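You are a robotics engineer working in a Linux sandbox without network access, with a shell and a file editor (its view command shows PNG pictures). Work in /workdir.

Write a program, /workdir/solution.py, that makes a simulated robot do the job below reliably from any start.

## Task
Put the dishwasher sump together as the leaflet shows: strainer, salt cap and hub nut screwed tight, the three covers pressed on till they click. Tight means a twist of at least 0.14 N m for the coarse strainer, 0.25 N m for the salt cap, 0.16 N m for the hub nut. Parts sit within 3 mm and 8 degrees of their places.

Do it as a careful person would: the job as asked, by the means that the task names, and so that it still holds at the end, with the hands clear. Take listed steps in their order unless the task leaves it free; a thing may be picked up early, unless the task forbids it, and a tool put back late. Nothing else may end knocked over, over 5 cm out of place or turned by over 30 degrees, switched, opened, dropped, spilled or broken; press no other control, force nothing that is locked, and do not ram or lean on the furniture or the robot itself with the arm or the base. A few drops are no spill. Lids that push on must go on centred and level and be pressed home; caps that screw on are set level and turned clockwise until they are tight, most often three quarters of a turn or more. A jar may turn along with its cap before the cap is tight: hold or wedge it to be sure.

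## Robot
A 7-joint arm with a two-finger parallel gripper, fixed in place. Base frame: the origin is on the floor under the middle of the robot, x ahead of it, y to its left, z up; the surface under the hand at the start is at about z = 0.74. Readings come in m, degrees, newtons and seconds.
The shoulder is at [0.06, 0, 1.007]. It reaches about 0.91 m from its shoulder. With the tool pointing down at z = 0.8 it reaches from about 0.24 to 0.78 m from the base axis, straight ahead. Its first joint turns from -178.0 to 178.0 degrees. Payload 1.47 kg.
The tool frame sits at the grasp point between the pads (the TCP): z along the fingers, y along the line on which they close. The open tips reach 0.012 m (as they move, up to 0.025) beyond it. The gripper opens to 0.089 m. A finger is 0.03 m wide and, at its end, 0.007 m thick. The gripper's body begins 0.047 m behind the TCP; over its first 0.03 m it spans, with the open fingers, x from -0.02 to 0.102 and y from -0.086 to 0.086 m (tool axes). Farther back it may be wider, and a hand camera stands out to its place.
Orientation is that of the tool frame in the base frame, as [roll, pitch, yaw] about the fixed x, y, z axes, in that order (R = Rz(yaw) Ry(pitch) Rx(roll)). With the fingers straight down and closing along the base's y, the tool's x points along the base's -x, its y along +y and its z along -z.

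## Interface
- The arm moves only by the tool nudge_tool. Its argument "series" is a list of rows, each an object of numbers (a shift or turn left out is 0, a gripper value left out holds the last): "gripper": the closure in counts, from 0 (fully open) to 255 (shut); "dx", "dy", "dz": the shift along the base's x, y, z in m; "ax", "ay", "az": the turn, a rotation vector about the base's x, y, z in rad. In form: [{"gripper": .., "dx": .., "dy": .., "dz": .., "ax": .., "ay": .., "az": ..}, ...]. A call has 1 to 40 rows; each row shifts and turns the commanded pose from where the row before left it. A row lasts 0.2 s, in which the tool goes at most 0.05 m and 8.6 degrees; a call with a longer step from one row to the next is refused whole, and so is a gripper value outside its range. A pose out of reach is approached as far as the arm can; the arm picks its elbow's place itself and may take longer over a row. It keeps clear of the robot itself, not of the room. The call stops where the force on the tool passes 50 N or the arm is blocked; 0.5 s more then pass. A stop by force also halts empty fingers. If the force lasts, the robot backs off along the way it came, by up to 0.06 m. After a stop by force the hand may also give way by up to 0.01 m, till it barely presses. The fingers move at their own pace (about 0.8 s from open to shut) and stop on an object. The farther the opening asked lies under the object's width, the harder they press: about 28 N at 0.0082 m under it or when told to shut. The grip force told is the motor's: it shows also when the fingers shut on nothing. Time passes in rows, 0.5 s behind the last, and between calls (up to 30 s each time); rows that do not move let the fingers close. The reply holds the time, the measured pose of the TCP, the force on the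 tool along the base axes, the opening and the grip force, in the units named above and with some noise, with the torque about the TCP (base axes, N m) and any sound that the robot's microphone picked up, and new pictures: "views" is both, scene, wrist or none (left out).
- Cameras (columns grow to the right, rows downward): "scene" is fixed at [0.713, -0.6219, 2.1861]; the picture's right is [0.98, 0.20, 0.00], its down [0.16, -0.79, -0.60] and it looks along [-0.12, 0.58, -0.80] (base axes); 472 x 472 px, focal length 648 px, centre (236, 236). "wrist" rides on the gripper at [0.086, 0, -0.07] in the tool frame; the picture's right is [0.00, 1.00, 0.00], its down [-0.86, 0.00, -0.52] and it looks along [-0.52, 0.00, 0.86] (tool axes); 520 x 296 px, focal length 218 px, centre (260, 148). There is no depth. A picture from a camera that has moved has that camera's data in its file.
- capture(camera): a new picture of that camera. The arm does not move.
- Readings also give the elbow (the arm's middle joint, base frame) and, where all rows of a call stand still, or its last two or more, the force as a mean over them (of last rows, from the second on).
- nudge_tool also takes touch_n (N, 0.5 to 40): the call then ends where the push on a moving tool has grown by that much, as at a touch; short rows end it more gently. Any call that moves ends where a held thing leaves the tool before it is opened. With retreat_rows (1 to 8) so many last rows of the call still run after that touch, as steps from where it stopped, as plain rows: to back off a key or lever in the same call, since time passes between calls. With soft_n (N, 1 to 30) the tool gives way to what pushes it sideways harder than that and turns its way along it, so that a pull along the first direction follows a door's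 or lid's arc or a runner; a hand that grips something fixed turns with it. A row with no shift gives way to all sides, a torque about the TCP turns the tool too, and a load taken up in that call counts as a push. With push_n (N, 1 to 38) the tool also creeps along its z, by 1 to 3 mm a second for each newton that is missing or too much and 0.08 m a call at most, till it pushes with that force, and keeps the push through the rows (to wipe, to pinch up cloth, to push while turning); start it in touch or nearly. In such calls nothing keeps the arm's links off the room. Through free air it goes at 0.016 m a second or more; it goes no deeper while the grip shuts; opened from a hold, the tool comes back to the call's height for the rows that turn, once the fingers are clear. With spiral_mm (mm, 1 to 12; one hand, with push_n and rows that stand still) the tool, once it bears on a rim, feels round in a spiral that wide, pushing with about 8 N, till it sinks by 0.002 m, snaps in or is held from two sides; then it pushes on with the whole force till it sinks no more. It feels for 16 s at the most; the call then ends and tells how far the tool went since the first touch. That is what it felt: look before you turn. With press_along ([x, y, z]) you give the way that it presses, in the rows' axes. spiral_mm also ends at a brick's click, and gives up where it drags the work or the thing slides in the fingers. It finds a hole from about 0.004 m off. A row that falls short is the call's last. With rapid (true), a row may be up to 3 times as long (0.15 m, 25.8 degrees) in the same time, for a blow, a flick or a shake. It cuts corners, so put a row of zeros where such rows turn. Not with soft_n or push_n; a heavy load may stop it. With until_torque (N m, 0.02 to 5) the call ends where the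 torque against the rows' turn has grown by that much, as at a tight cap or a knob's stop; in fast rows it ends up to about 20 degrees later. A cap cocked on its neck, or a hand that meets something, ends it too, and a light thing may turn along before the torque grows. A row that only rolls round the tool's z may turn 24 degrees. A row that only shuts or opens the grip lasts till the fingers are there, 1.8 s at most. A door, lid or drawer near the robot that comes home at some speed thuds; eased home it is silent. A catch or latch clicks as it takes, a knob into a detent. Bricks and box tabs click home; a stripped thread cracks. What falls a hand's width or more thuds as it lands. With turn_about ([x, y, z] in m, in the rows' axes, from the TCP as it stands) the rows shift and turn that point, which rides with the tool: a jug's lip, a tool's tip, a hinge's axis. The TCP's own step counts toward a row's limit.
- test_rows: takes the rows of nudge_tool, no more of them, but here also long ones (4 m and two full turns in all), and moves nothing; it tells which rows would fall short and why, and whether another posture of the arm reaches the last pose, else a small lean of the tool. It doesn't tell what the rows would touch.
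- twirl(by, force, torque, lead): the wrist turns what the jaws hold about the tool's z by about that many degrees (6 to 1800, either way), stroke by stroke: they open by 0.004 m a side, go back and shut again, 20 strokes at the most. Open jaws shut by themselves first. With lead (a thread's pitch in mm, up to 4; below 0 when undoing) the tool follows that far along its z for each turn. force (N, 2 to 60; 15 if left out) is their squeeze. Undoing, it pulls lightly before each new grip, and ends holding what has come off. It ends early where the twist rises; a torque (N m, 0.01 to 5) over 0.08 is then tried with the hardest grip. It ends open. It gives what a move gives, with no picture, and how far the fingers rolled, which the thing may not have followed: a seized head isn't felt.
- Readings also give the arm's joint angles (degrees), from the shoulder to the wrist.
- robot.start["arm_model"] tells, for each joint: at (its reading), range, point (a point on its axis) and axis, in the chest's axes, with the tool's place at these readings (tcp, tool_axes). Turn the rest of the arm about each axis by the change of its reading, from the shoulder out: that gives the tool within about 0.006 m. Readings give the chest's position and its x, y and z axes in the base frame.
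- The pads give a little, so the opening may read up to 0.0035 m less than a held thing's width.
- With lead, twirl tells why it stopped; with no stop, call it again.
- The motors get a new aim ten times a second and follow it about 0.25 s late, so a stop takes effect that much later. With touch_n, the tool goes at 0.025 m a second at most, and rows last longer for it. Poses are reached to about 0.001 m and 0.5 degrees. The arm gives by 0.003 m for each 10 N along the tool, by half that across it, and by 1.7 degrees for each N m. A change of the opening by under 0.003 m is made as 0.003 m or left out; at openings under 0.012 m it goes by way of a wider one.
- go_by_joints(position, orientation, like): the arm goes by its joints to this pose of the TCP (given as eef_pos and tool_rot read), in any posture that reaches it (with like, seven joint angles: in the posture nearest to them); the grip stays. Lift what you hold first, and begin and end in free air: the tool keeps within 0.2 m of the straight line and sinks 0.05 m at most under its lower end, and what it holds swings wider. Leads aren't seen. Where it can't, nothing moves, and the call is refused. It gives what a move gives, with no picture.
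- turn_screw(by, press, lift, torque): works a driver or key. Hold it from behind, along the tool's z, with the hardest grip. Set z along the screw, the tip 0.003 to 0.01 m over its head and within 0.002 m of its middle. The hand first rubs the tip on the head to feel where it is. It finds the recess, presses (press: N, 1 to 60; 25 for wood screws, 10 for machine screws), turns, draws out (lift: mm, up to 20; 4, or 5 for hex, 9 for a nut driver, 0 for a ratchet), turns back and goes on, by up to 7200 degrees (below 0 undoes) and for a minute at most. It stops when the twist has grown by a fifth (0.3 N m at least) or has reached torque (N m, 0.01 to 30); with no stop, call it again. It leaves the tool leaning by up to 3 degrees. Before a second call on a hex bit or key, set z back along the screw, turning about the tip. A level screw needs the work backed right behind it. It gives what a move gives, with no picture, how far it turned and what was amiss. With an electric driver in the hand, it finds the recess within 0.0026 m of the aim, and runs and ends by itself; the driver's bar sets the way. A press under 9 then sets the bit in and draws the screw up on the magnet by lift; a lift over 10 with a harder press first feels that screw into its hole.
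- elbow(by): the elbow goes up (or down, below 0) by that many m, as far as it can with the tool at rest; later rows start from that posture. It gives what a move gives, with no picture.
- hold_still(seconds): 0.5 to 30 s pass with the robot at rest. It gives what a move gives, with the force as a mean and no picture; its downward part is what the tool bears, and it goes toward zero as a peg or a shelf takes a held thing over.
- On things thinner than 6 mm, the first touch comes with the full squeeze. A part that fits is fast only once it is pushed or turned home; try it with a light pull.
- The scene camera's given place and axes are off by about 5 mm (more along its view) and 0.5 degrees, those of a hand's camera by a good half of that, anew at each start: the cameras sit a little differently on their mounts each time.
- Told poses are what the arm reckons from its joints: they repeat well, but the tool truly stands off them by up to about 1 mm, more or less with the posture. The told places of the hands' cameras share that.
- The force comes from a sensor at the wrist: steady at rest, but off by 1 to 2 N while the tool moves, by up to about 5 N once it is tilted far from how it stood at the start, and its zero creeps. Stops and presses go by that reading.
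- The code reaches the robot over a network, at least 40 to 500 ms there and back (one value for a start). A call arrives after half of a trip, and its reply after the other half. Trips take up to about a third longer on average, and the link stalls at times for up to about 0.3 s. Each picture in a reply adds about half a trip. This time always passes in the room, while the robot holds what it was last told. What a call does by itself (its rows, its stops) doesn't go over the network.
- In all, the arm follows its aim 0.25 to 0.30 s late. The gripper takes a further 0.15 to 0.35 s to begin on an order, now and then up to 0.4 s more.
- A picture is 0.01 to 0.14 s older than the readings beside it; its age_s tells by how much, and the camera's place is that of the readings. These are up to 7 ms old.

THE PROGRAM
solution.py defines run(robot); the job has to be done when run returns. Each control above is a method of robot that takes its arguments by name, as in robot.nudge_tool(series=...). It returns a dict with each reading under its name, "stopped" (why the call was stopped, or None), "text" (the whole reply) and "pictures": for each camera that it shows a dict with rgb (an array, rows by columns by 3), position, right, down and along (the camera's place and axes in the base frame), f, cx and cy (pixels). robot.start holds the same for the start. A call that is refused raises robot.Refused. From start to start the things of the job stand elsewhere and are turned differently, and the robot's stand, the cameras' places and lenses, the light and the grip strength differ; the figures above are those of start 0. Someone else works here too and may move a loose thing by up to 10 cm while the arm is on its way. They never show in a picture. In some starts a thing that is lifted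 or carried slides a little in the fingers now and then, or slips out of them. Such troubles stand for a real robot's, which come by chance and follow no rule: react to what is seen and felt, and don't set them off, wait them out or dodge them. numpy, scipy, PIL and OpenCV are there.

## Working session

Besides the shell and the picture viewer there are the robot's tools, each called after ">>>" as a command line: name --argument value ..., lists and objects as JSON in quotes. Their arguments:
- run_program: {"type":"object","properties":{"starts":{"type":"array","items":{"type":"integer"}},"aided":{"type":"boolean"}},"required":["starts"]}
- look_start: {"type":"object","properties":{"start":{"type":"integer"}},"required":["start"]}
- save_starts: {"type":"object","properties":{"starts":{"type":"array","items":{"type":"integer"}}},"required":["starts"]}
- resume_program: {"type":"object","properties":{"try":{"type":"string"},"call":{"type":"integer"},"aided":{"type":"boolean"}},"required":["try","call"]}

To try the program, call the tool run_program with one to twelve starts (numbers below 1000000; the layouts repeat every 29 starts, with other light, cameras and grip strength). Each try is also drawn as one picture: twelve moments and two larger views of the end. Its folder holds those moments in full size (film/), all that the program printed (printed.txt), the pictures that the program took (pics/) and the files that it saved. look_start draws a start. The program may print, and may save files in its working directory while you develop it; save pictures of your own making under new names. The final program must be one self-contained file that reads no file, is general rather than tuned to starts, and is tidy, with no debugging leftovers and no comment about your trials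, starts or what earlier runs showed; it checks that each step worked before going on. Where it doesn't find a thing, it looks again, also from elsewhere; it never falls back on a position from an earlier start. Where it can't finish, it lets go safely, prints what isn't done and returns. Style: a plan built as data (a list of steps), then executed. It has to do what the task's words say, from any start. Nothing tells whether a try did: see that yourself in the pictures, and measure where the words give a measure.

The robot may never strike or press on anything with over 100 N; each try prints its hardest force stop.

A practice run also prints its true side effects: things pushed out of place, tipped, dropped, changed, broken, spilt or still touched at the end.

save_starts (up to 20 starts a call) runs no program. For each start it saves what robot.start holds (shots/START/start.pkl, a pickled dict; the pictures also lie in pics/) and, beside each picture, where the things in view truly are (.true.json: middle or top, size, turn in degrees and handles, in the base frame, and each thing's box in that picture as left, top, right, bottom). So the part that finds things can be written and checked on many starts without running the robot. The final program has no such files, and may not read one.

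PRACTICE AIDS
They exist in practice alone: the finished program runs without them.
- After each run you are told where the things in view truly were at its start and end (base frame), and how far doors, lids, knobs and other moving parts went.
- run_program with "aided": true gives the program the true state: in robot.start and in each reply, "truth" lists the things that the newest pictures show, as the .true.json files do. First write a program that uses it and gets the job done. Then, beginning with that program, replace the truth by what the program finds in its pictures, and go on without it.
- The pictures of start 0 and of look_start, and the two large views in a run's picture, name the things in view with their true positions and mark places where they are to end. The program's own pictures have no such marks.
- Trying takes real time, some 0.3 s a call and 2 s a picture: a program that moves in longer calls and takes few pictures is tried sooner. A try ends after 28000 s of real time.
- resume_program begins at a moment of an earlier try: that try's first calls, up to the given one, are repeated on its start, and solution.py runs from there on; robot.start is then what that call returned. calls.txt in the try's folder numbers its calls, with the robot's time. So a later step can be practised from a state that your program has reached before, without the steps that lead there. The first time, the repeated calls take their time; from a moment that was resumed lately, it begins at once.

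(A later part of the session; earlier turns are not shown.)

```bash
cd /workdir && cat src/a_head.py src/e_arm.py src/i_pilot.py src/j_scout.py
```

```text
"""Assembles the dishwasher sump in the order of its leaflet.

The hand camera is calibrated on the sump, and each part is found by fitting its outline to the
pictures. It is then gripped, measured in the hand, set in by touch, fastened and checked.
Lengths are in m and angles in degrees; tables of shapes are in mm.
"""
from dataclasses import dataclass, field, replace
from functools import cache

import cv2
import numpy as np
from scipy import ndimage
from scipy.spatial import ConvexHull
from scipy.spatial.transform import Rotation

MM = 0.001
TABLE = 0.74
X, Y, Z = np.eye(3)


class Setback(Exception):
    """A step did not work out, and may be tried again."""


class Stuck(Exception):
    """The job cannot be finished."""


# ------------------------------------------------------------------ geometry

def unit(v):
    return v / np.maximum(np.linalg.norm(v, axis=-1, keepdims=True), 1e-12)


def spin(vector):
    """The rotation matrix of a rotation vector in rad."""
    return cv2.Rodrigues(np.asarray(vector, float))[0]


def turn(axis, degrees):
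    return spin(np.radians(degrees) * np.asarray(axis, float))


def rotation_vector(matrix):
    return Rotation.from_matrix(matrix).as_rotvec()


def angle_between(a, b):
    return float(np.degrees(np.arccos(np.clip(unit(a) @ unit(b), -1, 1))))


def swing(a, b):
    """The shortest rotation that takes direction a to direction b."""
    axis = np.cross(a, b)
    if np.linalg.norm(axis) < 1e-9:
        axis = np.cross(a, X if abs(a[0]) < 0.9 else Y)
    return turn(unit(axis), angle_between(a, b))


def heading(v):
    return float(np.degrees(np.arctan2(v[1], v[0])))


def wrap(degrees):
    return (degrees + 180) % 360 - 180


def grid(*axes):
    return np.stack(np.meshgrid(*axes, indexing="ij"), -1).reshape(-1, len(axes))


def span(half, step):
    return step * np.arange(-round(half / step), round(half / step) + 1)


def flat_grid(half, step):
    return grid(span(half, step), span(half, step), [0.0])


@dataclass
class Pose:
    """A frame: its origin and its axes as columns."""
    p: np.ndarray
    R: np.ndarray = field(default_factory=lambda: np.eye(3))

    def __matmul__(self, other):
        return Pose(self.out(other.p), self.R @ other.R)

    def out(self, points):
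        return np.asarray(points) @ self.R.T + self.p

    def into(self, points):
        return (np.asarray(points) - self.p) @ self.R

    def inverse(self):
        return Pose(-self.p @ self.R, self.R.T)

    def shifted(self, shift):
        return Pose(self.p + shift, self.R)

    @property
    def axis(self):
        return self.R[:, 2]

    @property
    def tilt(self):
        return angle_between(self.axis, Z)


def twist_between(a, b):
    """The angle by which two poses differ."""
    return float(np.degrees(np.linalg.norm(rotation_vector(a.R @ b.R.T))))


def tool_axes(yaw, lean=0.0):
    """Fingers down with the camera towards yaw; lean swings the fingertips that way."""
    return turn(Z, yaw) @ turn(Y, -lean) @ np.diag([1.0, -1.0, -1.0])


# ------------------------------------------------------------------ the arm

class Chain:
    """The arm's joints, from the model that the robot gives of itself."""

    def __init__(self, start):
        model = start["arm_model"]
        chest = Pose(np.array(start["chest position"], float), np.array(start["chest axes"], float).T)
        self.rest, self.points, self.axes = np.array(model["at"]), chest.out(model["point"]), unit(np.array(model["axis"]) @ chest.R.T)
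        self.tool = told_pose(start)
        self.limits = np.array(model["range"], float).T + np.outer([1, -1], [5, 5, 25, 5, 25, 8, 25])
        self.shoulder, elbow, wrist = self.points[[1, 3, 5]]
        self.stretch = np.linalg.norm(elbow - self.shoulder) + np.linalg.norm(wrist - elbow)
        behind = self.tool.into(wrist)
        self.wrist_back, self.wrist_side = -behind[2], np.hypot(behind[0], behind[1])

    def bearing(self, point):
        return heading(point - self.shoulder)

    def outward(self, points):
        return unit((points - self.shoulder) * [1, 1, 0])

    def radius(self, points):
        return np.linalg.norm((points - self.shoulder)[..., :2], axis=-1)

    def slack(self, p, z):
        """How much farther the arm could stretch or fold with the TCP at p and the fingers along z; below 0 is out of reach."""
        out = self.outward(p - self.wrist_back * z)
        wrist = p - self.wrist_back * z - self.wrist_side * unit(out - (out * z).sum(-1, keepdims=True) * z)
        away = np.linalg.norm(wrist - self.shoulder, axis=-1)
        return np.minimum(self.stretch - 0.006 - away, np.minimum(away - 0.17, self.radius(wrist) - 0.14))

    def within_reach(self, pose):
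        """The pose, drawn in or pushed out till the arm reaches it with ease."""
        out, shifts = self.outward(pose.p), span(0.3, 0.005)
        fine = self.slack(pose.p + shifts[:, None] * out, pose.axis) > 0.004
        fine &= self.radius(pose.p) + shifts > 0.25
        return pose.shifted(out * shifts[np.argmin(np.abs(shifts) + ~fine)])

    def forward(self, angles):
        """The tool's pose, and each joint's place and axis."""
        moved, points, axes = Pose(np.zeros(3)), [], []
        for point, axis, change in zip(self.points, self.axes, angles - self.rest):
            points.append(moved.out(point))
            axes.append(moved.R @ axis)
            R = turn(axis, change)
            moved = moved @ Pose(point - R @ point, R)
        return moved @ self.tool, np.array(points), np.array(axes)

    def roll(self, p, R):
        """The last joint's angle in the plain posture, roughly."""
        x, z = R[..., 0], R[..., 2]
        level, out = x + x[..., 2:] / np.maximum(1 - z[..., 2:], 1e-6) * (z - Z), self.outward(p - self.wrist_back * z)
        return wrap(np.degrees(np.arctan2(out[..., 1], out[..., 0]) - np.arctan2(level[..., 1], level[..., 0])))

    def solve(self, pose, angles, plain=True, in_plane=0):
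        """Joint angles for the pose next to the given ones, or None. Plain ones keep the elbow up; the first rounds may keep the arm in its plane."""
        for k in range(60):
            tool, points, axes = self.forward(angles)
            error = np.concatenate([pose.p - tool.p, 0.2 * rotation_vector(pose.R @ tool.R.T)])
            if k >= 25 * plain and np.linalg.norm(error) < 0.3 * MM:
                return angles
            J = np.vstack([np.cross(axes, tool.p - points).T, 0.2 * axes.T]) * ([0, 1, 0, 1, 0, 1, 0] if k < in_plane else 1)
            pull = -np.radians(angles) * [0, 0, 0.3, 0, 0.06, 0, 0.02] * (plain and k < 20)
            step = pull + J.T @ np.linalg.solve(J @ J.T + 5e-5 * np.eye(6), error - J @ pull)
            angles = np.clip(angles + np.degrees(step) / max(1, np.abs(step).max() / 0.3), *self.limits)
        return None

    def posture(self, pose):
        """Joint angles for the pose with the arm not twisted, or None."""
        guess = np.array([self.bearing(pose.p - self.wrist_back * pose.axis), 15, 0, 100, 0, 70, self.roll(pose.p, pose.R)])
        for in_plane in (0, 6):
            angles = self.solve(pose, guess, in_plane=in_plane)
            if angles is not None and abs(angles[2]) < 45 and abs(angles[4]) < 140:
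                return angles
        return None

    def spheres(self, angles):
        """Balls (x, y, z, radius) that hold the forearm and the wrist."""
        _, points, _ = self.forward(angles)
        centres = [points[3] + (points[5] - points[3]) * t for t in (0.5, 0.7, 0.85, 1)] + [(points[5] + points[6]) / 2]
        return np.column_stack([centres, np.full(5, 0.055)])


def told_pose(reply):
    return Pose(np.array(reply["eef_pos"], float), Rotation.from_euler("xyz", reply["tool_rot"], degrees=True).as_matrix())


def straight(start, end, step):
    turned = rotation_vector(end.R @ start.R.T)
    n = int(max(1, np.ceil(np.linalg.norm(end.p - start.p) / step), np.ceil(np.degrees(np.linalg.norm(turned)) / 7.5)))
    return [Pose(start.p + (end.p - start.p) * k / n, spin(turned * k / n) @ start.R) for k in range(1, n + 1)]


class Arm:
    """The robot's controls, in terms of poses of the tool."""
    FULL = 0.0888
    EYE = np.array([0.087, 0, -0.071])
    GAZE = unit(np.array([-0.517, 0, 0.856]))

    def __init__(self, robot):
        self.robot, self.chain, self.optics = robot, Chain(robot.start), Optics()
        self.sounds = []
        self.note(robot.start)
        self.aim, self.asked = self.pose, self.opening

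    def note(self, reply):
        self.reply, self.pose, self.joints = reply, told_pose(reply), np.array(reply["joint angles"], float)
        self.force = np.array(reply.get("mean force", reply["contact_force"]), float)
        self.opening, self.grip, self.stopped = reply["gripper_width"], reply["grasp_force"], reply["stopped"]
        self.sounds += [reply["heard"]] if reply.get("heard") else []

    @property
    def holds_something(self):
        return self.asked == 0 and self.opening > 5 * MM and self.grip > 8

    def view(self, camera="wrist"):
        """The picture that came with the last reply, or else a new one."""
        if camera not in self.reply.get("pictures", {}):
            self.send([{}], self.aim, views=camera)
        picture = self.reply["pictures"][camera]
        return View(picture, self.optics, self.pose, self.opening) if camera == "wrist" else View(picture, Optics())

    def send(self, rows, goal, **options):
        """Runs the rows, and tells whether they led to the goal."""
        self.note(self.robot.nudge_tool(series=rows, **options))
        give = 4 * MM + 0.9 * MM * np.linalg.norm(self.force)
        there = np.linalg.norm(self.pose.p - goal.p) < give and twist_between(self.pose, goal) < 3 and not self.stopped
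        self.aim = goal if there and "push_n" not in options else self.pose
        return there

    def follow(self, poses, opening=None, step=0.045, look=False, **options):
        """Goes through the poses in straight lines, and tells whether it got to the last one."""
        path = [self.aim]
        for pose in poses:
            path += straight(path[-1], pose, step)
        rows = [dict(zip(("dx", "dy", "dz", "ax", "ay", "az"), map(float, [*(b.p - a.p), *rotation_vector(b.R @ a.R.T)])))
                for a, b in zip(path, path[1:])]
        if opening is not None and opening != self.asked:
            rows[0]["gripper"] = self.counts(opening)
        while len(rows) > 38:
            if not self.send(rows[:38], path[38], **options):
                return False
            rows, path = rows[38:], path[38:]
        return self.send(rows + [{}, {}], path[-1], **options, **({"views": "wrist"} if look else {}))

    def swing(self, pose, angles):
        """Goes to the pose by the joints, in stages if need be, and tells whether it got there."""
        orientation = Rotation.from_matrix(pose.R).as_euler("xyz", degrees=True).tolist()
        try:
            self.note(self.robot.go_by_joints(position=pose.p.tolist(), orientation=orientation, like=angles.tolist()))
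        except self.robot.Refused:
            half = (self.joints + angles) / 2
            return np.abs(angles - half).max() > 12 and self.swing(self.chain.forward(half)[0], half) and self.swing(pose, angles)
        self.aim = self.pose if self.stopped else pose
        return not self.stopped

    def counts(self, opening):
        self.asked = opening
        return int(np.clip(round((0.0893 - opening) / 0.00035), 0, 255))

    def fingers(self, opening, look=False):
        self.send([{"gripper": self.counts(opening)}, {}, {}], self.aim, **({"views": "wrist"} if look else {}))

    def shift(self, way, **options):
        return self.follow([self.aim.shifted(way)], **options)

    def twirl(self, **options):
        self.note(self.robot.twirl(**options))
        self.aim, self.asked = self.pose, self.opening

    def unwind(self):
        """Turns the hand back and raises the elbow, after twirling has wound the arm up."""
        self.follow([self.aim @ Pose(np.zeros(3), turn(Z, -0.8 * self.joints[6]))])
        self.note(self.robot.elbow(by=0.3))
        self.aim = self.pose

    def gazing(self, point, distance, yaw, lean=0.0, raised=0.0):
        """A pose from which the hand camera sees the point at this distance, raised degrees above the picture's middle."""
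        R = tool_axes(yaw, lean)
        return self.chain.within_reach(Pose(point - R @ (self.EYE + distance * turn(Y, raised) @ self.GAZE), R))


# ------------------------------------------------------------------ getting about

class Pilot:
    """Takes the hand, and the part that it holds, clear over the things on the bench."""
    OVER_ALL = TABLE + 0.095

    def __init__(self, arm, bench):
        self.arm, self.chain, self.bench = arm, arm.chain, bench
        self.part = self.hold = None

    @property
    def load(self):
        """Where the held part is."""
        return self.arm.pose @ self.hold.pose

    def outline(self, opening):
        balls = hand_balls(opening)
        if self.part:
            hull = self.hold.pose.out(self.part.shape.hull[::3])
            balls = np.vstack([balls, np.column_stack([hull, 0 * hull[:, 0]])])
        return balls

    def is_clear(self, start, end, outline):
        """Whether the arm stays well over everything as its joints go from start to end."""
        for angles in np.linspace(start, end, 3 + int(np.abs(end - start).max() / 4)):
            tool = self.chain.forward(angles)[0]
            balls = np.vstack([placed(outline, tool.p, tool.R), self.chain.spheres(angles)])
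            if (balls[:, 2] - balls[:, 3]).min() < self.OVER_ALL or self.bench.room(balls, self.part) < 0.025:
                return False
        return True

    def raised(self, pose, height):
        """The pose at no less than this height; the higher, the farther in from the leaflet."""
        if pose.p[2] >= height:
            return pose
        inward = max(0.0, self.chain.radius(pose.p) - np.interp(height, [0.92, 1.04], [0.9, 0.55]))
        return self.chain.within_reach(pose.shifted(Z * (height - pose.p[2]) - inward * self.chain.outward(pose.p)))

    def travel(self, goal, opening=None, like=None):
        """Goes up no higher than it must, across by the joints, and down to the goal, in a posture like the given one."""
        arm, angles = self.arm, self.chain.posture(goal) if like is None else self.chain.solve(goal, like, plain=False)
        if angles is None:
            raise Setback("that is out of reach")
        if abs(arm.joints[2]) > 55:
            arm.follow([self.raised(arm.aim, 0.98)])
            arm.unwind()
        wider = opening is not None and opening > arm.opening + 0.01
        outline = np.vstack([self.outline(width) for width in [arm.opening] + [opening] * wider])
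        for height in np.arange(0.85, 1.15, 0.015):
            start, end = self.raised(arm.aim, height), self.raised(goal, height)
            ends = self.chain.solve(start, arm.joints, plain=False), self.chain.solve(end, angles)
            if ends[0] is not None and ends[1] is not None and self.is_clear(*ends, outline):
                #DEV trace('travel', goal.p * 1000, 'at', height)
                across = (start is arm.aim or arm.follow([start])) and arm.swing(end, ends[1])
                if across and wider:
                    arm.fingers(opening)
                if not (across and arm.follow([goal], opening, look=True)):
                    raise Setback(f"the arm stopped on its way ({arm.stopped})")
                return
        raise Setback("there is no free way")


# ------------------------------------------------------------------ looking

class Scout:
    """Looks for the things and keeps the bench up to date."""
    STATIONS = [(0.2, -0.15), (0.42, -0.15), (0.44, 0.07), (0.24, 0.07), (-0.24, 0.07), (-0.46, 0.07), (-0.44, -0.15), (-0.2, -0.15)]
    PLAIN, SURE, LIKELY = 0.55, 0.42, 0.33

    def __init__(self, arm, bench, pilot):
        self.arm, self.chain, self.bench, self.pilot = arm, arm.chain, bench, pilot
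        self.sights, self.doubted = {}, set()

    def over(self, point, distance=0.32):
        return self.arm.gazing(point, distance, self.chain.bearing(point), 31)

    def look_from(self, pose):
        self.pilot.travel(pose, None if self.pilot.part else 0.004)
        return self.arm.view()

    def find_sump(self):
        """Tries the places that the scene picture suggests, and then all round."""
        arm, bench = self.arm, self.bench
        guesses = plate_guesses(arm.view("scene"), self.chain)
        around = [self.chain.shoulder * [1, 1, 0] + turn(Z, bearing) @ [0.5, 0, TABLE + Sump.PLATE] for bearing in (0, 30, 60, 90, -30, -60, -90)]
        arm.shift(Z * max(0, 1.03 - arm.pose.p[2]), opening=0.004)
        for guess in guesses + around:
            station = self.over(guess)
            angles = self.chain.posture(station)
            if angles is not None and arm.swing(station, angles) and (pose := sump_in(arm.view(), bench.sump, guess)):
                bench.sump_pose, bench.leaflet = pose, pose @ Pose(0.17 * Y)
                return
        raise Stuck("the sump is nowhere to be seen")

    def calibrate(self):
        """Learns the hand camera's colour cast and true seat from the sump."""
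        arm, bench, view = self.arm, self.bench, self.arm.view()
        plate = bench.sump_pose.out(grid(span(0.14, 0.01), span(0.095, 0.01), [Sump.PLATE]))
        arm.optics.grey = np.median(view.look_up(view.rgb, view.project(plate))[view.shows(plate)], 0)
        views, middle = [arm.view()], bench.sump_pose.out([0, -0.01, 0.04])
        for aside in (-115, 0, 115):
            views.append(self.look_from(arm.gazing(middle, 0.26, self.chain.bearing(middle) + aside, 8 if aside else 15, 10)))
            start = Pose(np.array([*bench.sump_pose.p[:2], TABLE]), bench.sump_pose.R)
            bench.sump_pose = fit(views, bench.sump, start, (10, 10, 0.3, 0, 0, 5), reaches=(6, 5, 4, 3, 3, 2, 2, 1.5, 1.5), optics=arm.optics)
        #DEV trace('sump', bench.sump_pose.p * 1000, heading(bench.sump_pose.R[:, 0]), arm.optics.seat.p * 1000)
        return views

    def survey(self, parts):
        """Finds the sump, the boards, the leaflet and the parts."""
        bench = self.bench
        #DEV if RESUME: return
        self.find_sump()
        views = self.calibrate() + self.look_all_over()
        bench.boards, bench.leaflet = boards_in(views, bench.sump_pose), leaflet_in(views, bench.sump_pose)
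        if not bench.boards:
            raise Stuck("the boards with the parts are nowhere to be seen")
        table = self.whole_table()
        for part in sorted(parts, key=lambda part: -np.hypot(*part.paint.rich)):
            self.pick_out(part, views, table[~bench.on_plate(table)])

    def look_all_over(self):
        return [self.look_from(self.over(self.bench.sump_pose.out([x, y, 0]))) for x, y in self.STATIONS]

    def look_about(self, spot, distance=0.3):
        aside = np.cross(Z, self.chain.outward(spot))
        return [self.look_from(self.over(spot + side * aside, distance)) for side in (0.08, -0.08)]

    def whole_table(self):
        return self.bench.sump_pose.out(grid(span(0.68, 0.004), span(0.28, 0.004) + 0.02, [0.0]))

    def pick_out(self, part, views, points, axis=Z):
        """Notes where the views show the part, and tells whether they do."""
        merit, pose = self.bench.locate(part, views, points, 0.004)
        #DEV trace('seen', part.name, merit, pose and pose.p * 1000, pose and pose.tilt)
        if merit > self.SURE:
            self.sights[part] = facing(views, pose.p, 3)
            self.bench.poses[part] = right_way_round(self.sights[part], part.shape, pose, axis)
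            #DEV if self.bench.poses[part] is not pose: trace('REVERSED', self.bench.poses[part].tilt)
        return merit > self.SURE

    def is_still_there(self, part):
        """Checks the part's pose against a close look and refines it, or else finds the part anew. A poor match is not trusted before a second look."""
        old, view = self.bench.poses[part], self.arm.view()
        merit, pose = self.bench.refined(part, [view], old, expected=True)
        #DEV trace('close look', part.name, merit, (pose.p - old.p) * 1000, pose.tilt, old.tilt)
        if merit < self.LIKELY or np.linalg.norm((pose.out(part.shape.middle) - old.out(part.shape.middle)) * [1, 1, 0.6]) > 4 * MM:
            self.bench.misses.append((part, old.p))
        elif merit < self.PLAIN and part not in self.doubted:
            self.doubted.add(part)
        else:
            if pose.tilt > 1 or old.tilt > 1:
                pose = self.bench.refined(part, [view] * 2 + self.sights.get(part, []), old, expected=True)[1]
            self.bench.poses[part] = right_way_round([view], part.shape, pose, old.axis)
            #DEV if self.bench.poses[part] is not pose: trace('REVERSED', self.bench.poses[part].tilt)
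            return self.bench.poses[part] is pose
        self.seek(part)
        return False

    def seek(self, part):
        """Looks for a part that is not where it was: first near by, then all over the table."""
        old = self.bench.poses.pop(part, None)
        if old is not None:
            spot = np.array([*old.p[:2], TABLE])
            views = [self.arm.view()] + self.look_about(spot)
            self.bench.follow_boards(views)
            if self.pick_out(part, views, spot + flat_grid(0.16, 0.004), old.axis):
                return
        if not self.pick_out(part, self.look_about(self.bench.sump_pose.p) + self.look_all_over(), self.whole_table()):
            self.bench.misses.clear()
            raise Setback("it is not to be seen")

    def swivelled(self, axis, angles, depth):
        """The held part's pose, turned about an axis of the tool that runs this far behind the fingertips."""
        pads = self.arm.pose @ Pose(Z * (tip_reach(self.pilot.hold.width) - depth))
        return [pads @ Pose(np.zeros(3), turn(axis, angle)) @ pads.inverse() @ self.pilot.load for angle in angles]

    def as_pinched(self, view, shape):
        """The pose of a soft ring that is held by its wall, at whatever slant."""
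        rough = search([view], shape, self.swivelled(X, span(20, 2), 2 * MM), span(2 * MM, MM)[:, None] * view.tool.axis, 0.5 * MM)
        fits = [fit([view], shape, pose, (0.5, 0.3, 1, 3, 3, 0), view.tool.R, reaches=(3, 2, 1.5, 1.5)) for _, pose in rough[:4]]
        return max(fits, key=lambda pose: agreement([view], shape, pose))

    def as_gripped(self, view, shape):
        """The pose of a part that the fingers have just closed on; they may have turned its wings."""
        load = self.pilot.load
        if shape.hub is not shape:
            load = search([view], shape, [load @ Pose(np.zeros(3), turn(Z, yaw)) for yaw in span(36, 1.5)], np.zeros((1, 3)), 0.5 * MM)[0][1]
        return fit([view], shape, load, (1.5, 0.3, 0.4, 0, 1, 3), view.tool.R, reaches=(5, 4, 3, 2, 1.5, 1.5))

    def as_carried(self, view, shape):
        """The pose of a part that has been carried: as before, unless the view shows clearly that it has slid or swivelled."""
        tool, load, ends = view.tool, self.pilot.load, [0 * Z, shape.height * Z]
        steady = fit([view], shape, load, (0.3, 0.3, 1, 0, 1, 3), tool.R, reaches=(5, 4, 3, 2, 1.5, 1.5))
        ways = [(0.0, steady)]
        for sideways, play in ((0, 0.5), (0.012, 3)):
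            rough = search([view], shape, self.swivelled(Y, span(30, 5), 8 * MM), grid(span(sideways, MM), [0], span(0.012, MM) + 0.004) @ tool.R.T, 0.5 * MM)
            fits = [fit([view], shape, way, (play, 0.3, 3, 0, 5, 5), tool.R) for _, way in rough[:3]]
            ways += [(0.08, way) for way in fits if np.linalg.norm(view.project(way.out(ends)) - view.project(steady.out(ends)), axis=1).max() > 2]
        doubts = [doubt + abs((way.out(shape.middle) - load.out(shape.middle)) @ tool.R[:, 0]) / 0.025 + angle_between(way.axis, load.axis) / 125
                  - agreement([view], shape, way) for doubt, way in ways]
        return ways[np.argmin(doubts)][1]

    def gauge(self, carried=False):
        """Measures how the held part sits in the hand, and tells whether it has slid there."""
        pilot, view = self.pilot, self.arm.view()
        pose = (self.as_pinched if pilot.part.soft else self.as_carried if carried else self.as_gripped)(view, pilot.part.shape)
        slid = np.linalg.norm(pose.p - pilot.load.p) > 3 * MM or angle_between(pose.axis, pilot.load.axis) > 8
        #DEV trace('gauge', pilot.part.name, agreement([view], pilot.part.shape, pose), view.tool.into(pose.p) * 1000 - pilot.hold.pose.p * 1000, np.degrees(rotation_vector((view.tool.inverse() @ pose).R @ pilot.hold.pose.R.T)), 'SLID' * bool(slid and carried))
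        #DEV keep('gauge', name=pilot.part.name, before=pilot.load, after=pose, other=pose)
        pilot.hold = replace(pilot.hold, pose=view.tool.inverse() @ pose)
        return slid

    def clear_view(self):
        """The present view, without what the tower and the loose parts hide of the sump."""
        bench, pilot, view = self.bench, self.pilot, self.arm.view()
        caps = [shape for shape, _ in bench.sump.caps.values()]
        in_the_way = [(part.shape, pose) for part, pose in bench.poses.items() if part.shape not in caps]
        in_the_way += [(bench.sump.posts[-1][1], bench.seat("tower"))] + ([(pilot.part.shape, pilot.load)] if pilot.part else [])
        for shape, pose in in_the_way:
            if view.camera.into(pose.out(shape.middle))[2] > 0.03:
                view.cover(pose.out(shape.hull))
        return view

    def sight_sump(self):
        """Follows the sump as it creeps over the table, and tells whether the present view bears its place out."""
        bench, view = self.bench, self.clear_view()
        fits = [fit([view], bench.sump, bench.sump_pose, (1.5, 1.5, 0, 0, 0, 0.5), reaches=reaches) for reaches in ((2, 1.5, 1.5), (7, 6, 4, 3, 2, 1.5, 1.5))]
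        merit, pose = max(((agreement([view], bench.sump, pose, 0.1), pose) for pose in fits), key=lambda item: item[0])
        #DEV trace('sump now', merit, (pose.p - bench.sump_pose.p) * 1000, wrap(heading(pose.R[:, 0]) - heading(bench.sump_pose.R[:, 0])))
        #DEV keep('sump', before=bench.sump_pose, after=pose)
        if merit > self.SURE:
            bench.move_sump(pose)
        return merit > self.SURE

    def check_sump(self):
        """Looks at the sump as a whole, and finds it again if it has been moved."""
        bench = self.bench
        for spot in ([0, -0.04, 0], [0.15, -0.04, 0], [-0.15, -0.04, 0]):
            self.pilot.travel(self.over(bench.sump_pose.out(spot), 0.32))
            if self.sight_sump():
                return
            if pose := sump_in(self.arm.view(), bench.sump, bench.sump_pose.p):
                bench.move_sump(Pose(np.array([*pose.p[:2], TABLE]), pose.R))
        if not self.sight_sump():
            raise Setback("the sump is not to be seen")

    def on_seat(self, part, views, felt, poses, rises, leeway):
        """How the part sits, about in one of the poses raised by one of the rises; None if the views do not show it there.
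        Unless it was felt to go home, its colour has to show as well."""
        shape = self.bench.showing(part, poses[0])
        _, pose = search(views, shape, poses, rises[:, None] * Z * MM, 0.3 * MM)[0]
        pose = fit(views, shape, pose, leeway)
        #DEV trace('ON SEAT', part.name, self.bench.merit(part, views, pose, True), self.bench.merit(part, views, pose), (pose.p - poses[0].p) * 1000, pose.tilt)
        return pose if np.mean([self.bench.merit(part, views, pose, expected) for expected in (True, felt)]) > self.SURE else None
```

```bash
cd /workdir && cat src/c_parts.py src/g_world.py src/h_grips.py; cat dev/build.py
```

```text
# ------------------------------------------------------------------ the parts

@dataclass(frozen=True)
class Paint:
    """A range of colours: from a pale to a rich tint, each as (warm, green), and of brightness against the sump's."""
    pale: tuple
    rich: tuple
    spread: float
    darkest: float = 0.15
    brightest: float = 9.0

    def likeness(self, colour):
        along, tint = np.float32(self.rich) - np.float32(self.pale), colour[..., 1:] - np.float32(self.pale)
        off = tint - np.clip(tint @ along / (along @ along), 0, 1)[..., None] * along
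        bright = np.minimum(colour[..., 0] / self.darkest, self.brightest / colour[..., 0])
        return np.exp(-(off[..., 0] ** 2 + off[..., 1] ** 2) / self.spread ** 2) * np.clip(4 * bright - 3, 0, 1)


@dataclass(eq=False)
class Part:
    """Its bands are where the fingers may take it, as (half width, from z, to z) and, off its axis, x. Sunk is what shows of it on its seat."""
    name: str
    shape: Lathe
    paint: Paint
    bands: list
    soft: bool = False
    sunk: Lathe = None


def tube(outer, inner, height):
    rings = [(outer - 0.2, height), (outer, 0.5, 0.6), (inner, height - 0.2), (inner, 0.6, 0.4)]
    return Lathe([(inner, 0), (outer, 0), (outer, height), (inner, height)], rings)


def cap(radius, height, mouth):
    return Lathe([(0, 0), (radius, 0), (radius, height), (0, height)], [(radius - 0.25, 0.6, 0.6), (mouth, 0, 0.6, 1)],
                 chamfer=(radius - 0.1, radius - 1.45, 1.4), mouth=(mouth, 0.27))


WOOD = Paint((0.42, 0), (0.7, 0), 0.05, 0.5)
IMPELLER = Part("pump impeller",
                Lathe([(4.4, 0), (20, 0), (20, 2.7), (8.4, 2.7), (8.4, 24), (4.4, 24)],
                      [(19.5, 0.5, 0.5), (19.9, 2.7, 0.6), (8.4, 24, 2), (4.9, 23.6, 3)], vanes=(19.5, 13)),
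                Paint((0.04, 0), (0.28, 0), 0.04, 0.55), [(8.4, 13, 24)])
FLOAT = Part("flood float", tube(17.8, 4.3, 22), Paint((0.95, -0.02), (1.9, -0.04), 0.12), [(18, 0, 22)])
BALL = Part("valve ball", Ball(10), Paint((0.75, 0.17), (1.8, 0.41), 0.09), [(10, 9, 11)])
PUMP_COVER = Part("pump cover", cap(28.5, 31, 25.2), Paint((0, 0), (0.4, 0), 0.07, 0.05, 0.8), [(28.5, 0, 31)])
DOME = Part("float dome", Lathe([(0, 0), (26.4, 0), (26.4, 40), (0, 40)], [(25.9, 38.7), (25.5, 0.6, 0.4)], skin_from=36, mouth=(23.2, 0.1)),
            Paint((0, 0.033), (0.29, -0.014), 0.019, 0.8), [(26.5, 8, 40)])
VALVE_CAP = Part("valve cap", cap(18, 28, 14.6), Paint((0.55, -0.3), (1.4, -0.78), 0.14), [(18, 0, 28)])
SEAL = Part("salt cap seal", tube(28, 22.3, 4), Paint((0, 0), (0.7, 0), 0.08, 0.05, 0.7), [], soft=True)
MESH = Part("mesh filter", tube(25, 21.9, 38), Paint((0, 0), (0.27, 0), 0.05, 0.25, 1.5), [(25, 8, 38)])
SALT_CAP = Part("salt cap", cap(28, 22, 23.5), Paint((-0.02, 0.18), (-0.04, 0.6), 0.11), [(28, 0, 22)])
STRAINER = Part("coarse strainer",
                Lathe([(0, 0), (20.5, 0), (20.5, 38), (25, 38), (25, 42), (16.7, 42), (16.7, 56), (0, 56)],
                      [(20.4, 0.3), (16, 0), (24.9, 38, 0.6), (24.8, 41.7), (14.4, 55.8), (16.7, 42, 0.3)]),
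                Paint((-0.22, 0.19), (-0.9, 0.72), 0.14, 0.05), [(16.7, 42, 56), (20.5, 0, 38)],
                sunk=Lathe([(0, 0), (25, 0), (25, 42), (16.7, 42), (16.7, 56), (0, 56)], [(24.8, 41.7), (14.4, 55.8), (16.7, 42, 0.3)], skin_from=38))
BEARING = Part("bearing ring", tube(19, 9, 5), Paint((0, 0), (0.2, 0), 0.04, 1.6), [(19, 0, 5)])
SPRAY_ARM = Part("spray arm", Winged([(9, 0), (22, 0), (22, 18), (9, 18)], [(21.9, 17.8, 0.6), (9, 17.9, 2)], (22, 16.3, 118, 10, 6, 15.5)),
                 Paint((-0.04, 0), (0.035, 0), 0.025, 0.9), [(22, 0, 18), (15.2, 6, 15.5, 53), (15.2, 6, 15.5, -53)])
WASHER = Part("thrust washer", tube(14.8, 9, 3), Paint((0.7, 0.11), (2.1, 0.4), 0.07), [(15, 0, 3)])
NUT = Part("hub nut", cap(18, 20, 6.7), Paint((-0.3, 0.04), (-1.0, 0.12), 0.11), [(18, 0, 20)])
#DEV PARTS = [IMPELLER, FLOAT, BALL, PUMP_COVER, DOME, VALVE_CAP, SEAL, MESH, SALT_CAP, STRAINER, BEARING, SPRAY_ARM, WASHER, NUT]

# ------------------------------------------------------------------ what is where

class Bench:
    """The things on the table, as far as they are known."""
    PEG, ASLANT = 0.009, 18

    def __init__(self, sump, sump_pose=None, boards=(), leaflet=None):
        self.sump, self.sump_pose, self.boards, self.leaflet = sump, sump_pose, boards, leaflet
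        self.poses, self.misses = {}, []

    def seat(self, name):
        return self.sump_pose @ Pose(self.sump.seat(name))

    def is_at_a_seat(self, pose):
        return pose.tilt < 9 and any(np.hypot(*self.seat(name).into(pose.p)[:2]) < 4 * MM for name in Sump.SEATS)

    def off_peg(self, pose):
        """The level way from the seal's peg to the pose."""
        ways = [(pose.p - place.out([*Board.PEGS[0][:2], 0] * np.array(MM))) * [1, 1, 0] for board, place in self.boards if len(board.knobs) > 1]
        return ways[0] if ways else X

    def is_round_peg(self, pose):
        at_its_height = abs(pose.p[2] - TABLE - Board.THICK - self.PEG) < 2 * MM
        return pose.tilt < 12 and np.linalg.norm(self.off_peg(pose)) < (0.04 if at_its_height else 0.012)

    def showing(self, part, pose):
        return part.sunk if part.sunk and self.is_at_a_seat(pose) else part.shape

    def to_surfaces(self, points):
        """How far the points are from the table, the boards and the sump."""
        d = np.minimum(points[..., 2] - TABLE, self.sump.distance(self.sump_pose.into(points)))
        for board, pose in self.boards:
            d = np.minimum(d, board.distance(pose.into(points)))
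        return d

    def to_things(self, points, but=None):
        """How far the points are from the leaflet and from all parts but one."""
        d = Leaflet().distance(self.leaflet.into(points)) - 3 * MM
        low, high = points.reshape(-1, 3).min(0), points.reshape(-1, 3).max(0)
        for part, pose in self.poses.items():
            if part is not but and box_distance(pose.out(part.shape.middle), low, high) < part.shape.extent + 0.08:
                d = np.minimum(d, part.shape.distance(pose.into(points)))
        return d

    def room(self, balls, but=None):
        """The least gap between the balls (x, y, z, radius) and anything."""
        return (np.minimum(self.to_surfaces(balls[..., :3]), self.to_things(balls[..., :3], but)) - balls[..., 3]).min(-1)

    def off_board(self, points):
        """The level way from the nearest board to each point."""
        ways = []
        for _, board in self.boards:
            local = board.into(points) * [1, 1, 0]
            ways.append((local - np.clip(local, [-Board.HALF[0], -Board.HALF[1], 0], [*Board.HALF, 0])) @ board.R.T)
        return np.take_along_axis(np.array(ways), np.linalg.norm(ways, axis=-1).argmin(0)[None, ..., None], 0)[0]

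    def on_plate(self, points):
        return (np.abs(self.sump_pose.into(points)[..., :2]) < Sump.HALF).all(-1)

    def is_on_table(self, points):
        return self.sump_pose.into(points)[..., 1] > -0.2

    def ground(self, points):
        return TABLE + np.maximum(Board.THICK * (np.abs(self.off_board(points)).sum(-1) == 0), Sump.PLATE * self.on_plate(points))

    def standing(self, shape, points):
        """How the shape stands with its foot over each point: flat, or propped on a board's edge. Gives the
        foot's place and the tilt as a rotation vector."""
        way = self.off_board(points)
        gap, tilt = np.linalg.norm(way, axis=1), 0.3
        for _ in range(3):
            tilt = np.arcsin(Board.THICK / np.maximum(shape.foot + gap / np.cos(tilt), 1.4 * Board.THICK))
        tilt *= (gap > 0) & (gap < shape.foot - MM) & ~self.on_plate(points)
        return np.column_stack([points[:, :2], self.ground(points) + shape.foot * np.sin(tilt)]), np.cross(Z, unit(way)) * tilt[:, None]

    def settled(self, shape, pose):
        """The pose, raised or lowered till the shape rests on the table or a board."""
        hull = pose.out(shape.hull)
        return pose.shifted(Z * (self.ground(hull) - hull[:, 2]).max())

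    def free_spots(self, part):
        """Places on the boards where the part can be put down, each with how far it is from the next thing."""
        spots = np.vstack([pose.out(flat_grid(0.12, 0.02) + Z * Board.THICK) for _, pose in self.boards])
        rim = spots[:, None] + np.vstack([ring_edges(share * (part.shape.hub.extent + 0.008), 0.006)[:, :3] for share in (0.5, 1)])
        level = (self.to_surfaces(rim) > 0.0055).all(1) & (self.ground(rim) == TABLE + Board.THICK).all(1)
        room = self.to_things(rim, part).min(1)
        return spots[level & (room > 0.005)], room[level & (room > 0.005)]

    def merit(self, part, views, pose, expected=False):
        """How well the part in this pose explains the views, from 0 to 1. A glint may take the colour
        from a part, so where it is expected it need only look other than bare wood."""
        shape = self.showing(part, pose)
        tint, wood = (tinted(views, paint, pose.out(shape.skin), np.zeros((1, 3)))[0] for paint in (part.paint, WOOD))
        return agreement(views, shape, pose) * np.sqrt(min(1.0, max(tint / 0.7, expected * (1 - 2 * wood))))

    def has_room(self, part, pose):
        hull = pose.out(part.shape.hull)
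        return self.to_surfaces(hull).min() > -MM and self.to_things(hull, part).min() > 4 * MM

    def clashes(self, part, pose):
        """Whether the part would stand in the wall of a collar."""
        return (self.sump.distance(self.sump_pose.into(pose.out(part.shape.hull) + MM * Z)) < -0.3 * MM).mean() > 0.03

    def refined(self, part, views, pose, expected=False):
        """The resting pose near this one that fits the views best, as (merit, pose)."""
        shape, views = self.showing(part, pose), facing(views, pose.out(part.shape.middle), 5)
        if expected and self.is_at_a_seat(pose):
            pose = fit(views, shape, pose, (2, 2, 1, 3, 3, 5))
            return self.merit(part, views, pose, expected), pose
        free = fit(views, shape, pose, (5, 5, 3, 7, 7, 5))
        middle, level = free.out(shape.middle), swing(free.axis, Z) @ free.R
        floors = [TABLE, TABLE + Board.THICK, TABLE + Sump.PLATE] + [TABLE + Board.THICK + self.PEG] * shape.thin
        poses = [fit(views, shape, Pose(np.array([*middle[:2], floor]), level), (5, 5, 0.2, 0, 0, 5), reaches=(3, 2, 1.5, 1.5))
                 for floor in floors if free.tilt < max(9, shape.least_tilt) and abs(middle[2] - shape.middle[2] - floor) < 5.5 * MM]
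        found = [(self.merit(part, views, flat, expected), flat) for flat in poses]
        if free.tilt > shape.least_tilt or not found:
            afloat = abs(self.settled(shape, free).p[2] - free.p[2]) > 6 * MM
            found.append((self.merit(part, views, free, expected) - 0.03 - 0.1 * afloat, free))
        merit, pose = max(found, key=lambda item: item[0])
        if part.soft and 12 <= pose.tilt < 25 and np.linalg.norm(self.off_peg(pose)) < 0.03:
            pose = self.settled(shape, Pose(pose.p, turn(unit(np.cross(Z, pose.axis)), self.ASLANT - pose.tilt) @ pose.R))
        return merit, pose

    def spots(self, part, views, points, step):
        """Rough poses of the part standing over the points, the likeliest first."""
        shape = part.shape
        feet, tilts = self.standing(shape, points)
        if shape.thin:
            pegs = feet[feet[:, 2] == TABLE + Board.THICK] + Z * self.PEG
            feet, tilts = np.vstack([feet, pegs]), np.vstack([tilts, 0 * pegs])
        free = self.to_things(feet + shape.middle, part) > min(0.5 * shape.radius, shape.height)
        feet, tilts = feet[free], tilts[free]
        _, group = np.unique(np.column_stack([np.floor(feet[:, :2] / 0.06), self.on_plate(feet), np.round(tilts / 0.17)]), axis=0, return_inverse=True)
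        found = []
        for k in range(group.max(initial=-1) + 1):
            pose = Pose(feet[group == k].mean(0), spin(tilts[group == k].mean(0)))
            shifts, near = feet[group == k] - pose.p, facing(views, pose.p, 4)
            tint = tinted(near, part.paint, pose.out(shape.hub.skin), shifts)
            if tint.max() > 0.25:
                shifts, tint = shifts[tint > 0.25], np.minimum(tint[tint > 0.25], 0.7)
                score = match(near, shape.hub, pose, shifts, step / 3) + 0.6 * tint
                found.append((score.max(), pose.shifted(shifts[score.argmax()])))
        best = []
        for _, pose in sorted(found, key=lambda item: -item[0]):
            if all(np.linalg.norm(pose.p - other.p) > 8 * MM for other in best):
                best.append(pose)
        return best

    def other_ways(self, part, views, pose, step):
        """Rough poses of the part at this spot that are not plain standing: turned, leaning or toppled."""
        shape, views = part.shape, facing(views, pose.p, 4)
        if shape.hub is not shape:
            poses = [Pose(pose.p, turn(Z, yaw) @ turn(Y, slope) @ turn(X, roll)) for yaw in range(0, 180, 3) for slope, roll in ((0, 0), (6, 0), (-6, 0))]
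            return [pose for _, pose in search(views, shape, poses, grid(span(0.004, 0.002), span(0.004, 0.002), span(0.004, 0.004)), step / 3)[:3]]
        middle, found = pose.out(shape.middle), []
        for tilt in shape.topples() + [self.ASLANT] * (shape.least_tilt < self.ASLANT):
            turns = [turn(Z, yaw) @ turn(Y, tilt) for yaw in range(0, 360 if tilt < 180 else 1, 12)]
            poses = [self.settled(shape, Pose(middle - R @ shape.middle, R)) for R in turns]
            found += search(views, shape, poses, grid(span(0.021, step), span(0.021, step), np.array([-0.008, -0.004, 0]) + 0.004 * (tilt < 45)), step / 3)[:2]
        return [pose for _, pose in found]

    def locate(self, part, views, points, step):
        """The part's likeliest pose over the points, as (merit, pose)."""
        spots = self.spots(part, views, points, step)
        found = [self.refined(part, views, pose) for pose in spots[:6] if part.shape.hub is part.shape]
        for spot in spots[:6 if part.shape.hub is not part.shape else 2]:
            if all(merit < 0.8 for merit, _ in found):
                found += [(merit - 0.05, pose) for merit, pose in (self.refined(part, views, way) for way in self.other_ways(part, views, spot, step))]
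        misses = [place for missed, place in self.misses if missed is part]
        found = [(merit - 0.25 * self.clashes(part, pose) - 0.15 * sum(np.linalg.norm(pose.p - place) < 0.012 for place in misses), pose) for merit, pose in found]
        return max(found, key=lambda item: item[0], default=(0.0, None))

    def carry(self, old, new, half):
        """Notes that the parts on a plate of this size have gone along with it."""
        self.poses.update({part: new @ old.inverse() @ pose for part, pose in self.poses.items() if (np.abs(old.into(pose.p)[:2]) < half).all()})

    def move_sump(self, pose):
        self.carry(self.sump_pose, pose, Sump.HALF)
        self.sump_pose = pose

    def follow_boards(self, views):
        """Notes where the views show a board to have been pushed to."""
        for k, (board, old) in enumerate(self.boards):
            near = [view for view in views if view.shows(old.out(board.edges(old.p)[:, :3])).mean() > 0.5]
            if near:
                pose = board_near(near, board, old)
                #DEV trace('board', board_merit(near, board, old), board_merit(near, board, pose), (pose.p - old.p) * 1000, twist_between(pose, old))
                if board_merit(near, board, pose) > board_merit(near, board, old) + 0.1 + np.linalg.norm(pose.p - old.p) / 0.1:
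                    self.carry(old, pose, Board.HALF)
                    self.boards[k] = board, pose

# ------------------------------------------------------------------ choosing grips

def hand_balls(opening):
    """Balls (x, y, z, radius) that outline the hand, in the tool frame."""
    tip, half = tip_reach(opening) / MM, opening / 2 / MM
    finger = [(x, half + y, tip + z, 0) for z, thick in ((0, 7), (-6, 8.5), (-14, 10.5), (-28, 12), (-44, 14))
              for y in (0, thick) for x in (-15, -7.5, 0, 7.5, 15)]
    side = np.array(finger + [(0, half + 11, tip - 56, 17), (0, 0.7 * half + 35, -68, 20), (0, 28, -67, 20), (0, 22, -100, 34)])
    middle = [(0, 0, -67, 20), (0, 0, -135, 48), (0, 0, -175, 45), (0, 0, -215, 45), (92, 0, -82, 24), (60, 0, -108, 20), (-45, 0, -105, 27)]
    return np.vstack([side, side * [1, -1, 1, 1], middle]) * MM


def placed(balls, p, R):
    """The balls in each of the frames with origins p and axes R."""
    centres = balls[:, :3] @ np.swapaxes(R, -1, -2) + p[..., None, :]
    return np.concatenate([centres, np.broadcast_to(balls[:, 3:], centres.shape[:-1] + (1,))], -1)


@dataclass
class Hold:
    """A way to hold a part: its pose in the tool frame, its width there, how poor a way it is, and how far out on a wing."""
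    pose: Pose
    width: float
    cost: float = 0.0
    wing: float = 0.0

    @property
    def pitch(self):
        return angle_between(self.pose.axis, -Z)

    def is_straight(self):
        return self.pitch < 3

    def is_handy(self):
        return self.pitch < 50 and not self.wing

    def is_central(self):
        return not self.wing


@dataclass
class Reach:
    """Where the tool is, how far open and at which joint angles, to take a part or let it go."""
    tool: Pose
    opening: float
    cost: float
    angles: np.ndarray = None


def wall_holds(ring):
    """A soft ring stays round only if it is taken by its wall; one that lies aslant, well down over its high side."""
    wall, holds = 9.5 * MM, []
    for side in (1, -1):
        for slant, depth, cost in ((0, -0.8, 0), (10, 0.5, 2), (14, 1.5, 0.5), (18, 1.5, 0), (18, 0.5, 2.5)):
            R = turn(X, side * slant)
            inner_tip = np.array([0, side * wall / 2, tip_reach(wall) - depth * MM])
            holds.append(Hold(Pose(inner_tip + R @ Y * side * (ring.radius - wall), R @ tool_axes(0)), wall, cost))
    return holds


@cache
def holds_of(part):
    """The ways to hold the part with the fingers closing across its axis, the best first."""
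    found = wall_holds(part.shape) if part.soft else []
    for band in part.bands:
        radius, low, high, wing = np.multiply([*band, 0][:4], MM)
        tip, line = tip_reach(2 * radius), np.linspace(low, high, 25)[:, None] * Z + wing * X
        body = hand_balls(2 * radius)
        body = body[body[:, 3] > 0]
        for pitch, depth, aside in grid(span(180, 7.5)[1:], [-4, -1, 1, 2.5, 4, 6, 8, 11, 14], span(12, 4)):
            R = turn(Y, pitch) @ tool_axes(0)
            pose = Pose(np.array([aside * MM, 0, tip - depth * MM]) - R @ line.mean(0), R)
            x, _, z = pose.out(line).T
            pressed = np.clip((tip - z) / (5 * MM), 0, 1) * (z > tip - 30 * MM) * np.clip((14 * MM - abs(x)) / (3 * MM), 0, 1)
            share = min(1.0, pressed.mean() * (high - low) / min(high - low, 18 * MM))
            hx, hy, hz = pose.out(part.shape.hub.hull).T
            in_the_way = ((abs(hy) > radius + 0.4 * MM) & (abs(hx) < 16 * MM) & (hz < tip + 1.2 * MM)).any()
            if share > 0.3 and not in_the_way and (part.shape.distance(pose.into(body[:, :3])) - body[:, 3]).min() > 5 * MM:
                off_centre = pressed @ x / pressed.sum() / (9 * MM)
                cost = min(abs(pitch), 60) ** 2 / 1200 + abs(pitch) / 60 + 4 * (1 - share) ** 2 + off_centre ** 2
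                found.append(Hold(pose, 2 * radius, cost, wing))
    return sorted(found, key=lambda hold: hold.cost)


class Planner:
    """Finds holds with which the arm reaches a part both where it lies and where it is to go."""
    DRAW = 0.065

    def __init__(self, chain, bench):
        self.chain, self.bench = chain, bench
        self.failed = []

    @staticmethod
    def as_it_lies(part, pose, wing=0.0):
        """The part's pose turned about its own axis in all ways that the fingers can take, as (cost, pose).
        Fingers that close askew on the spray arm turn it a little, about where they take it."""
        if part.shape.hub is part.shape:
            return [(0.0, pose @ Pose(np.zeros(3), turn(Z, yaw))) for yaw in span(180, 7.5)[1:]]
        return [(abs(skew) / 20 + max(0, abs(skew) - 10) / 4, pose @ Pose(turn(Z, yaw) @ X * wing, turn(Z, yaw + skew)) @ Pose(-wing * X))
                for yaw in (0, 180) for skew in span(45, 5)]

    def reach(self, part, hold, rests, lying=None, limit=np.inf):
        """The best Reach for the hold on the part in one of the rests, which are (cost, pose); or None."""
        if not rests:
            return None
        back = hold.pose.inverse()
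        cost, R = np.array([cost for cost, _ in rests]), np.array([pose.R for _, pose in rests])
        p, R = np.array([pose.p for _, pose in rests]) + R @ back.p, R @ back.R
        slack, roll = self.chain.slack(p, R[..., 2]), abs(self.chain.roll(p, R))
        cost = cost + (roll / 130) ** 2 + np.clip(1 - slack / 0.015, 0, 1) + np.clip(R[:, 2, 2] + 0.7, 0, 1) * 6
        for tool in self.failed:
            cost += 3 * (np.linalg.norm(p - tool.p, axis=1) < 0.015) * (R[..., 1] @ tool.R[:, 1]) ** 8
        hover = np.minimum(self.chain.slack(p - 0.07 * R[..., 2], R[..., 2]), self.chain.slack(p + 0.06 * Z, R[..., 2]))
        keep = (slack > 0) & (hover > -0.004) & (roll < 145) & (R[:, 2, 2] < -0.35) & (cost < limit)
        if not keep.any():
            return None
        p, R, cost = p[keep], R[keep], cost[keep]
        winged = lying is not None and part.shape.hub is not part.shape
        found = []
        for spare, extra in ((0.044, 0.0), (0.014, 0.1)) if winged else ((0.014, 0.0), (0.007, 0.7)):
            opening = min(hold.width + spare, Arm.FULL)
            shut, wide = hand_balls(hold.width), hand_balls(opening)
            balls = placed(np.vstack([shut, wide] + [wide - [0, 0, back, 0] for back in (0.015, 0.04)]), p, R)
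            surfaces = (self.bench.to_surfaces(balls[..., :3]) - np.where(balls[..., 3] > 0, balls[..., 3] + 4 * MM, 0)).min(1)
            things = (self.bench.to_things(balls[..., :3], part) - balls[..., 3]).min(1)
            if winged:
                things = np.minimum(things, (part.shape.distance(lying.into(balls[:, len(shut):, :3])) - balls[:, len(shut):, 3]).min(1) + 3 * MM)
            total = cost + extra + 2 * np.clip(1 - surfaces / (4 * MM), 0, 1) ** 2 + 3 * np.clip(1 - things / (12 * MM), 0, 1) ** 2
            found += [Reach(Pose(p[k], R[k]), opening, total[k]) for k in np.flatnonzero((surfaces > 0.5 * MM) & (things > MM) & (total < limit))]
        for reach in sorted(found, key=lambda reach: reach.cost)[:8]:
            reach.angles = self.chain.posture(reach.tool)
            if reach.angles is not None and self.bench.room(self.chain.spheres(reach.angles), part) > 0.01:
                if all(self.chain.solve(near, reach.angles, plain=False) is not None for near in (reach.tool @ Pose(-0.07 * Z), reach.tool.shifted(0.06 * Z))):
                    return reach
        return None

    def transfer(self, part, *wishes):
        """The best way to take the part for the first wish that can be met, as (Hold, Reach); or None.
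        A wish is a list of rests to take it to, a bound on the cost, and a test of the hold."""
        pose, takes = self.bench.poses[part], {}
        lies = {wing: self.as_it_lies(part, pose, wing) for wing in {hold.wing for hold in holds_of(part)}}
        for rests, limit, suits in wishes:
            best = None
            for k, hold in enumerate(holds_of(part)):
                if hold.cost >= limit or not suits(hold):
                    continue
                take, tried = takes.get(k, (None, 0))
                if take is None and tried < limit:
                    takes[k] = take, tried = self.reach(part, hold, lies[hold.wing], pose, limit - hold.cost), limit
                give = take and self.reach(part, hold, rests, None, limit - hold.cost - take.cost)
                if give:
                    best, limit = (hold, take), hold.cost + take.cost + give.cost - 0.1
            if best:
                return best
        return None

    def rake(self, part):
        """The best Reach for a corner of the shut fingertips behind a flat part or a wing, with a free lane to draw it along; or None."""
        bench, shape, pose, lanes = self.bench, part.shape, self.bench.poses[part], []
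        winged = shape.hub is not shape
        tops, radius, depth = ([[x, 0, shape.wing[-1]] for x in (0.08, -0.08)], 0.016, 0.007) if winged else ([Z * shape.height], shape.radius, shape.height - 1.5 * MM)
        for top in tops:
            near = pose.out(shape.hull[np.linalg.norm(shape.hull - top, axis=1) < 0.045])
            for yaw in span(180, 10)[1:]:
                lane = Pose(pose.out(top), turn(Z, yaw))
                swept = near - np.linspace(0, self.DRAW + 0.005, 12)[:, None, None] * lane.R[:, 0]
                free = bench.to_surfaces(swept).min() > -2 * MM and bench.to_things(swept, part).min() > 3 * MM and bench.is_on_table(swept).all()
                if free and not (winged and abs(lane.R[:, 0] @ pose.R[:, 0]) > 0.5):
                    lanes.append((3 * (1 - lane.R[:, 0] @ self.chain.outward(lane.p)) + np.ptp(bench.ground(swept)) / 0.012 + (pose.p[2] + 0.03 - lane.p[2]) / 0.005, lane))
        ways = []
        for lean in (15, 30, 45, 55, 62, 68):
            R = tool_axes(0, lean)
            corner = np.array([radius + depth * np.tan(np.radians(lean)) + 4 * MM, 0, -depth])
            tool = Pose(corner - R @ [-0.015, 0, tip_reach(0.004)], R)
            ways.append(self.reach(part, Hold(tool.inverse(), 0.004), [(cost + lean / 30, lane) for cost, lane in lanes]))
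        return min(filter(None, ways), key=lambda reach: reach.cost, default=None)

    def spare_spots(self, part):
        """A few free places on the boards within easy reach."""
        (spots, room), chosen = self.bench.free_spots(part), []
        for spot in spots[np.argsort(np.abs(self.chain.radius(spots) - 0.48) / 0.1 - np.minimum(room, 0.05) / 0.02)]:
            if len(chosen) < 4 and all(np.linalg.norm(spot - other) > 0.05 for other in chosen):
                chosen.append(spot)
        return chosen

    def spare_rests(self, part, upright):
        """Rests at the spare spots: standing, or lying, best with the top towards the robot."""
        shape, rests = part.shape, []
        for spot in self.spare_spots(part):
            if upright:
                turns = [(0.0, turn(Z, yaw)) for yaw in range(0, 360, 15)]
            else:
                turns = [(abs(yaw) / 60, turn(Z, self.chain.bearing(spot) + 180 + yaw) @ turn(Y, tilt) @ turn(Z, roll))
                         for tilt in shape.topples()[:1] for yaw in span(90, 22.5) for roll in (0, 180)]
            poses = [(cost, self.bench.settled(shape, Pose(spot - R @ shape.middle, R))) for cost, R in turns]
            rests += [(cost + drop / 2, pose.shifted(Z * (1 + drop) * MM)) for cost, pose in poses if self.bench.has_room(part, pose) for drop in (0, 5, 10)]
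        return rests

    def spare_place(self, part, hold):
        """The Reach for standing or laying the held part at a spare spot, or None."""
        return self.reach(part, hold, self.spare_rests(part, True)) or self.reach(part, hold, self.spare_rests(part, False))

    def any_place(self, part, hold):
        """The Reach for putting the part down at a spare spot with the fingers straight down, however it hangs in them; or None."""
        hull = hold.pose.out(part.shape.hull)
        lowest = Pose(-np.array([*hull.mean(0)[:2], max(tip_reach(hold.width), hull[:, 2].max()) + 2 * MM]))
        return self.reach(part, hold, [(0.0, Pose(spot, tool_axes(yaw)) @ lowest @ hold.pose) for spot in self.spare_spots(part) for yaw in range(0, 360, 15)])

"""python dev/build.py [final] [extra files]: '#DEV ' lines are live in dev builds and dropped in final ones."""
import sys,glob,os,re
os.chdir('/workdir')
final='final' in sys.argv
src=''.join(open(f).read() for f in sorted(glob.glob('src/*.py')))
if final: src=''.join(l for l in src.splitlines(True) if not l.lstrip().startswith('#DEV '))
else: src=src.replace('#DEV ','')+open('dev/trace.py').read()
if not final: open('dev/lib.py','w').write(src)
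for extra in sys.argv[1:]:
    if extra!='final': src+='\n'+open(extra).read()
open('solution.py','w').write(src.rstrip('\n')+'\n')
compile(src,'solution.py','exec')
```

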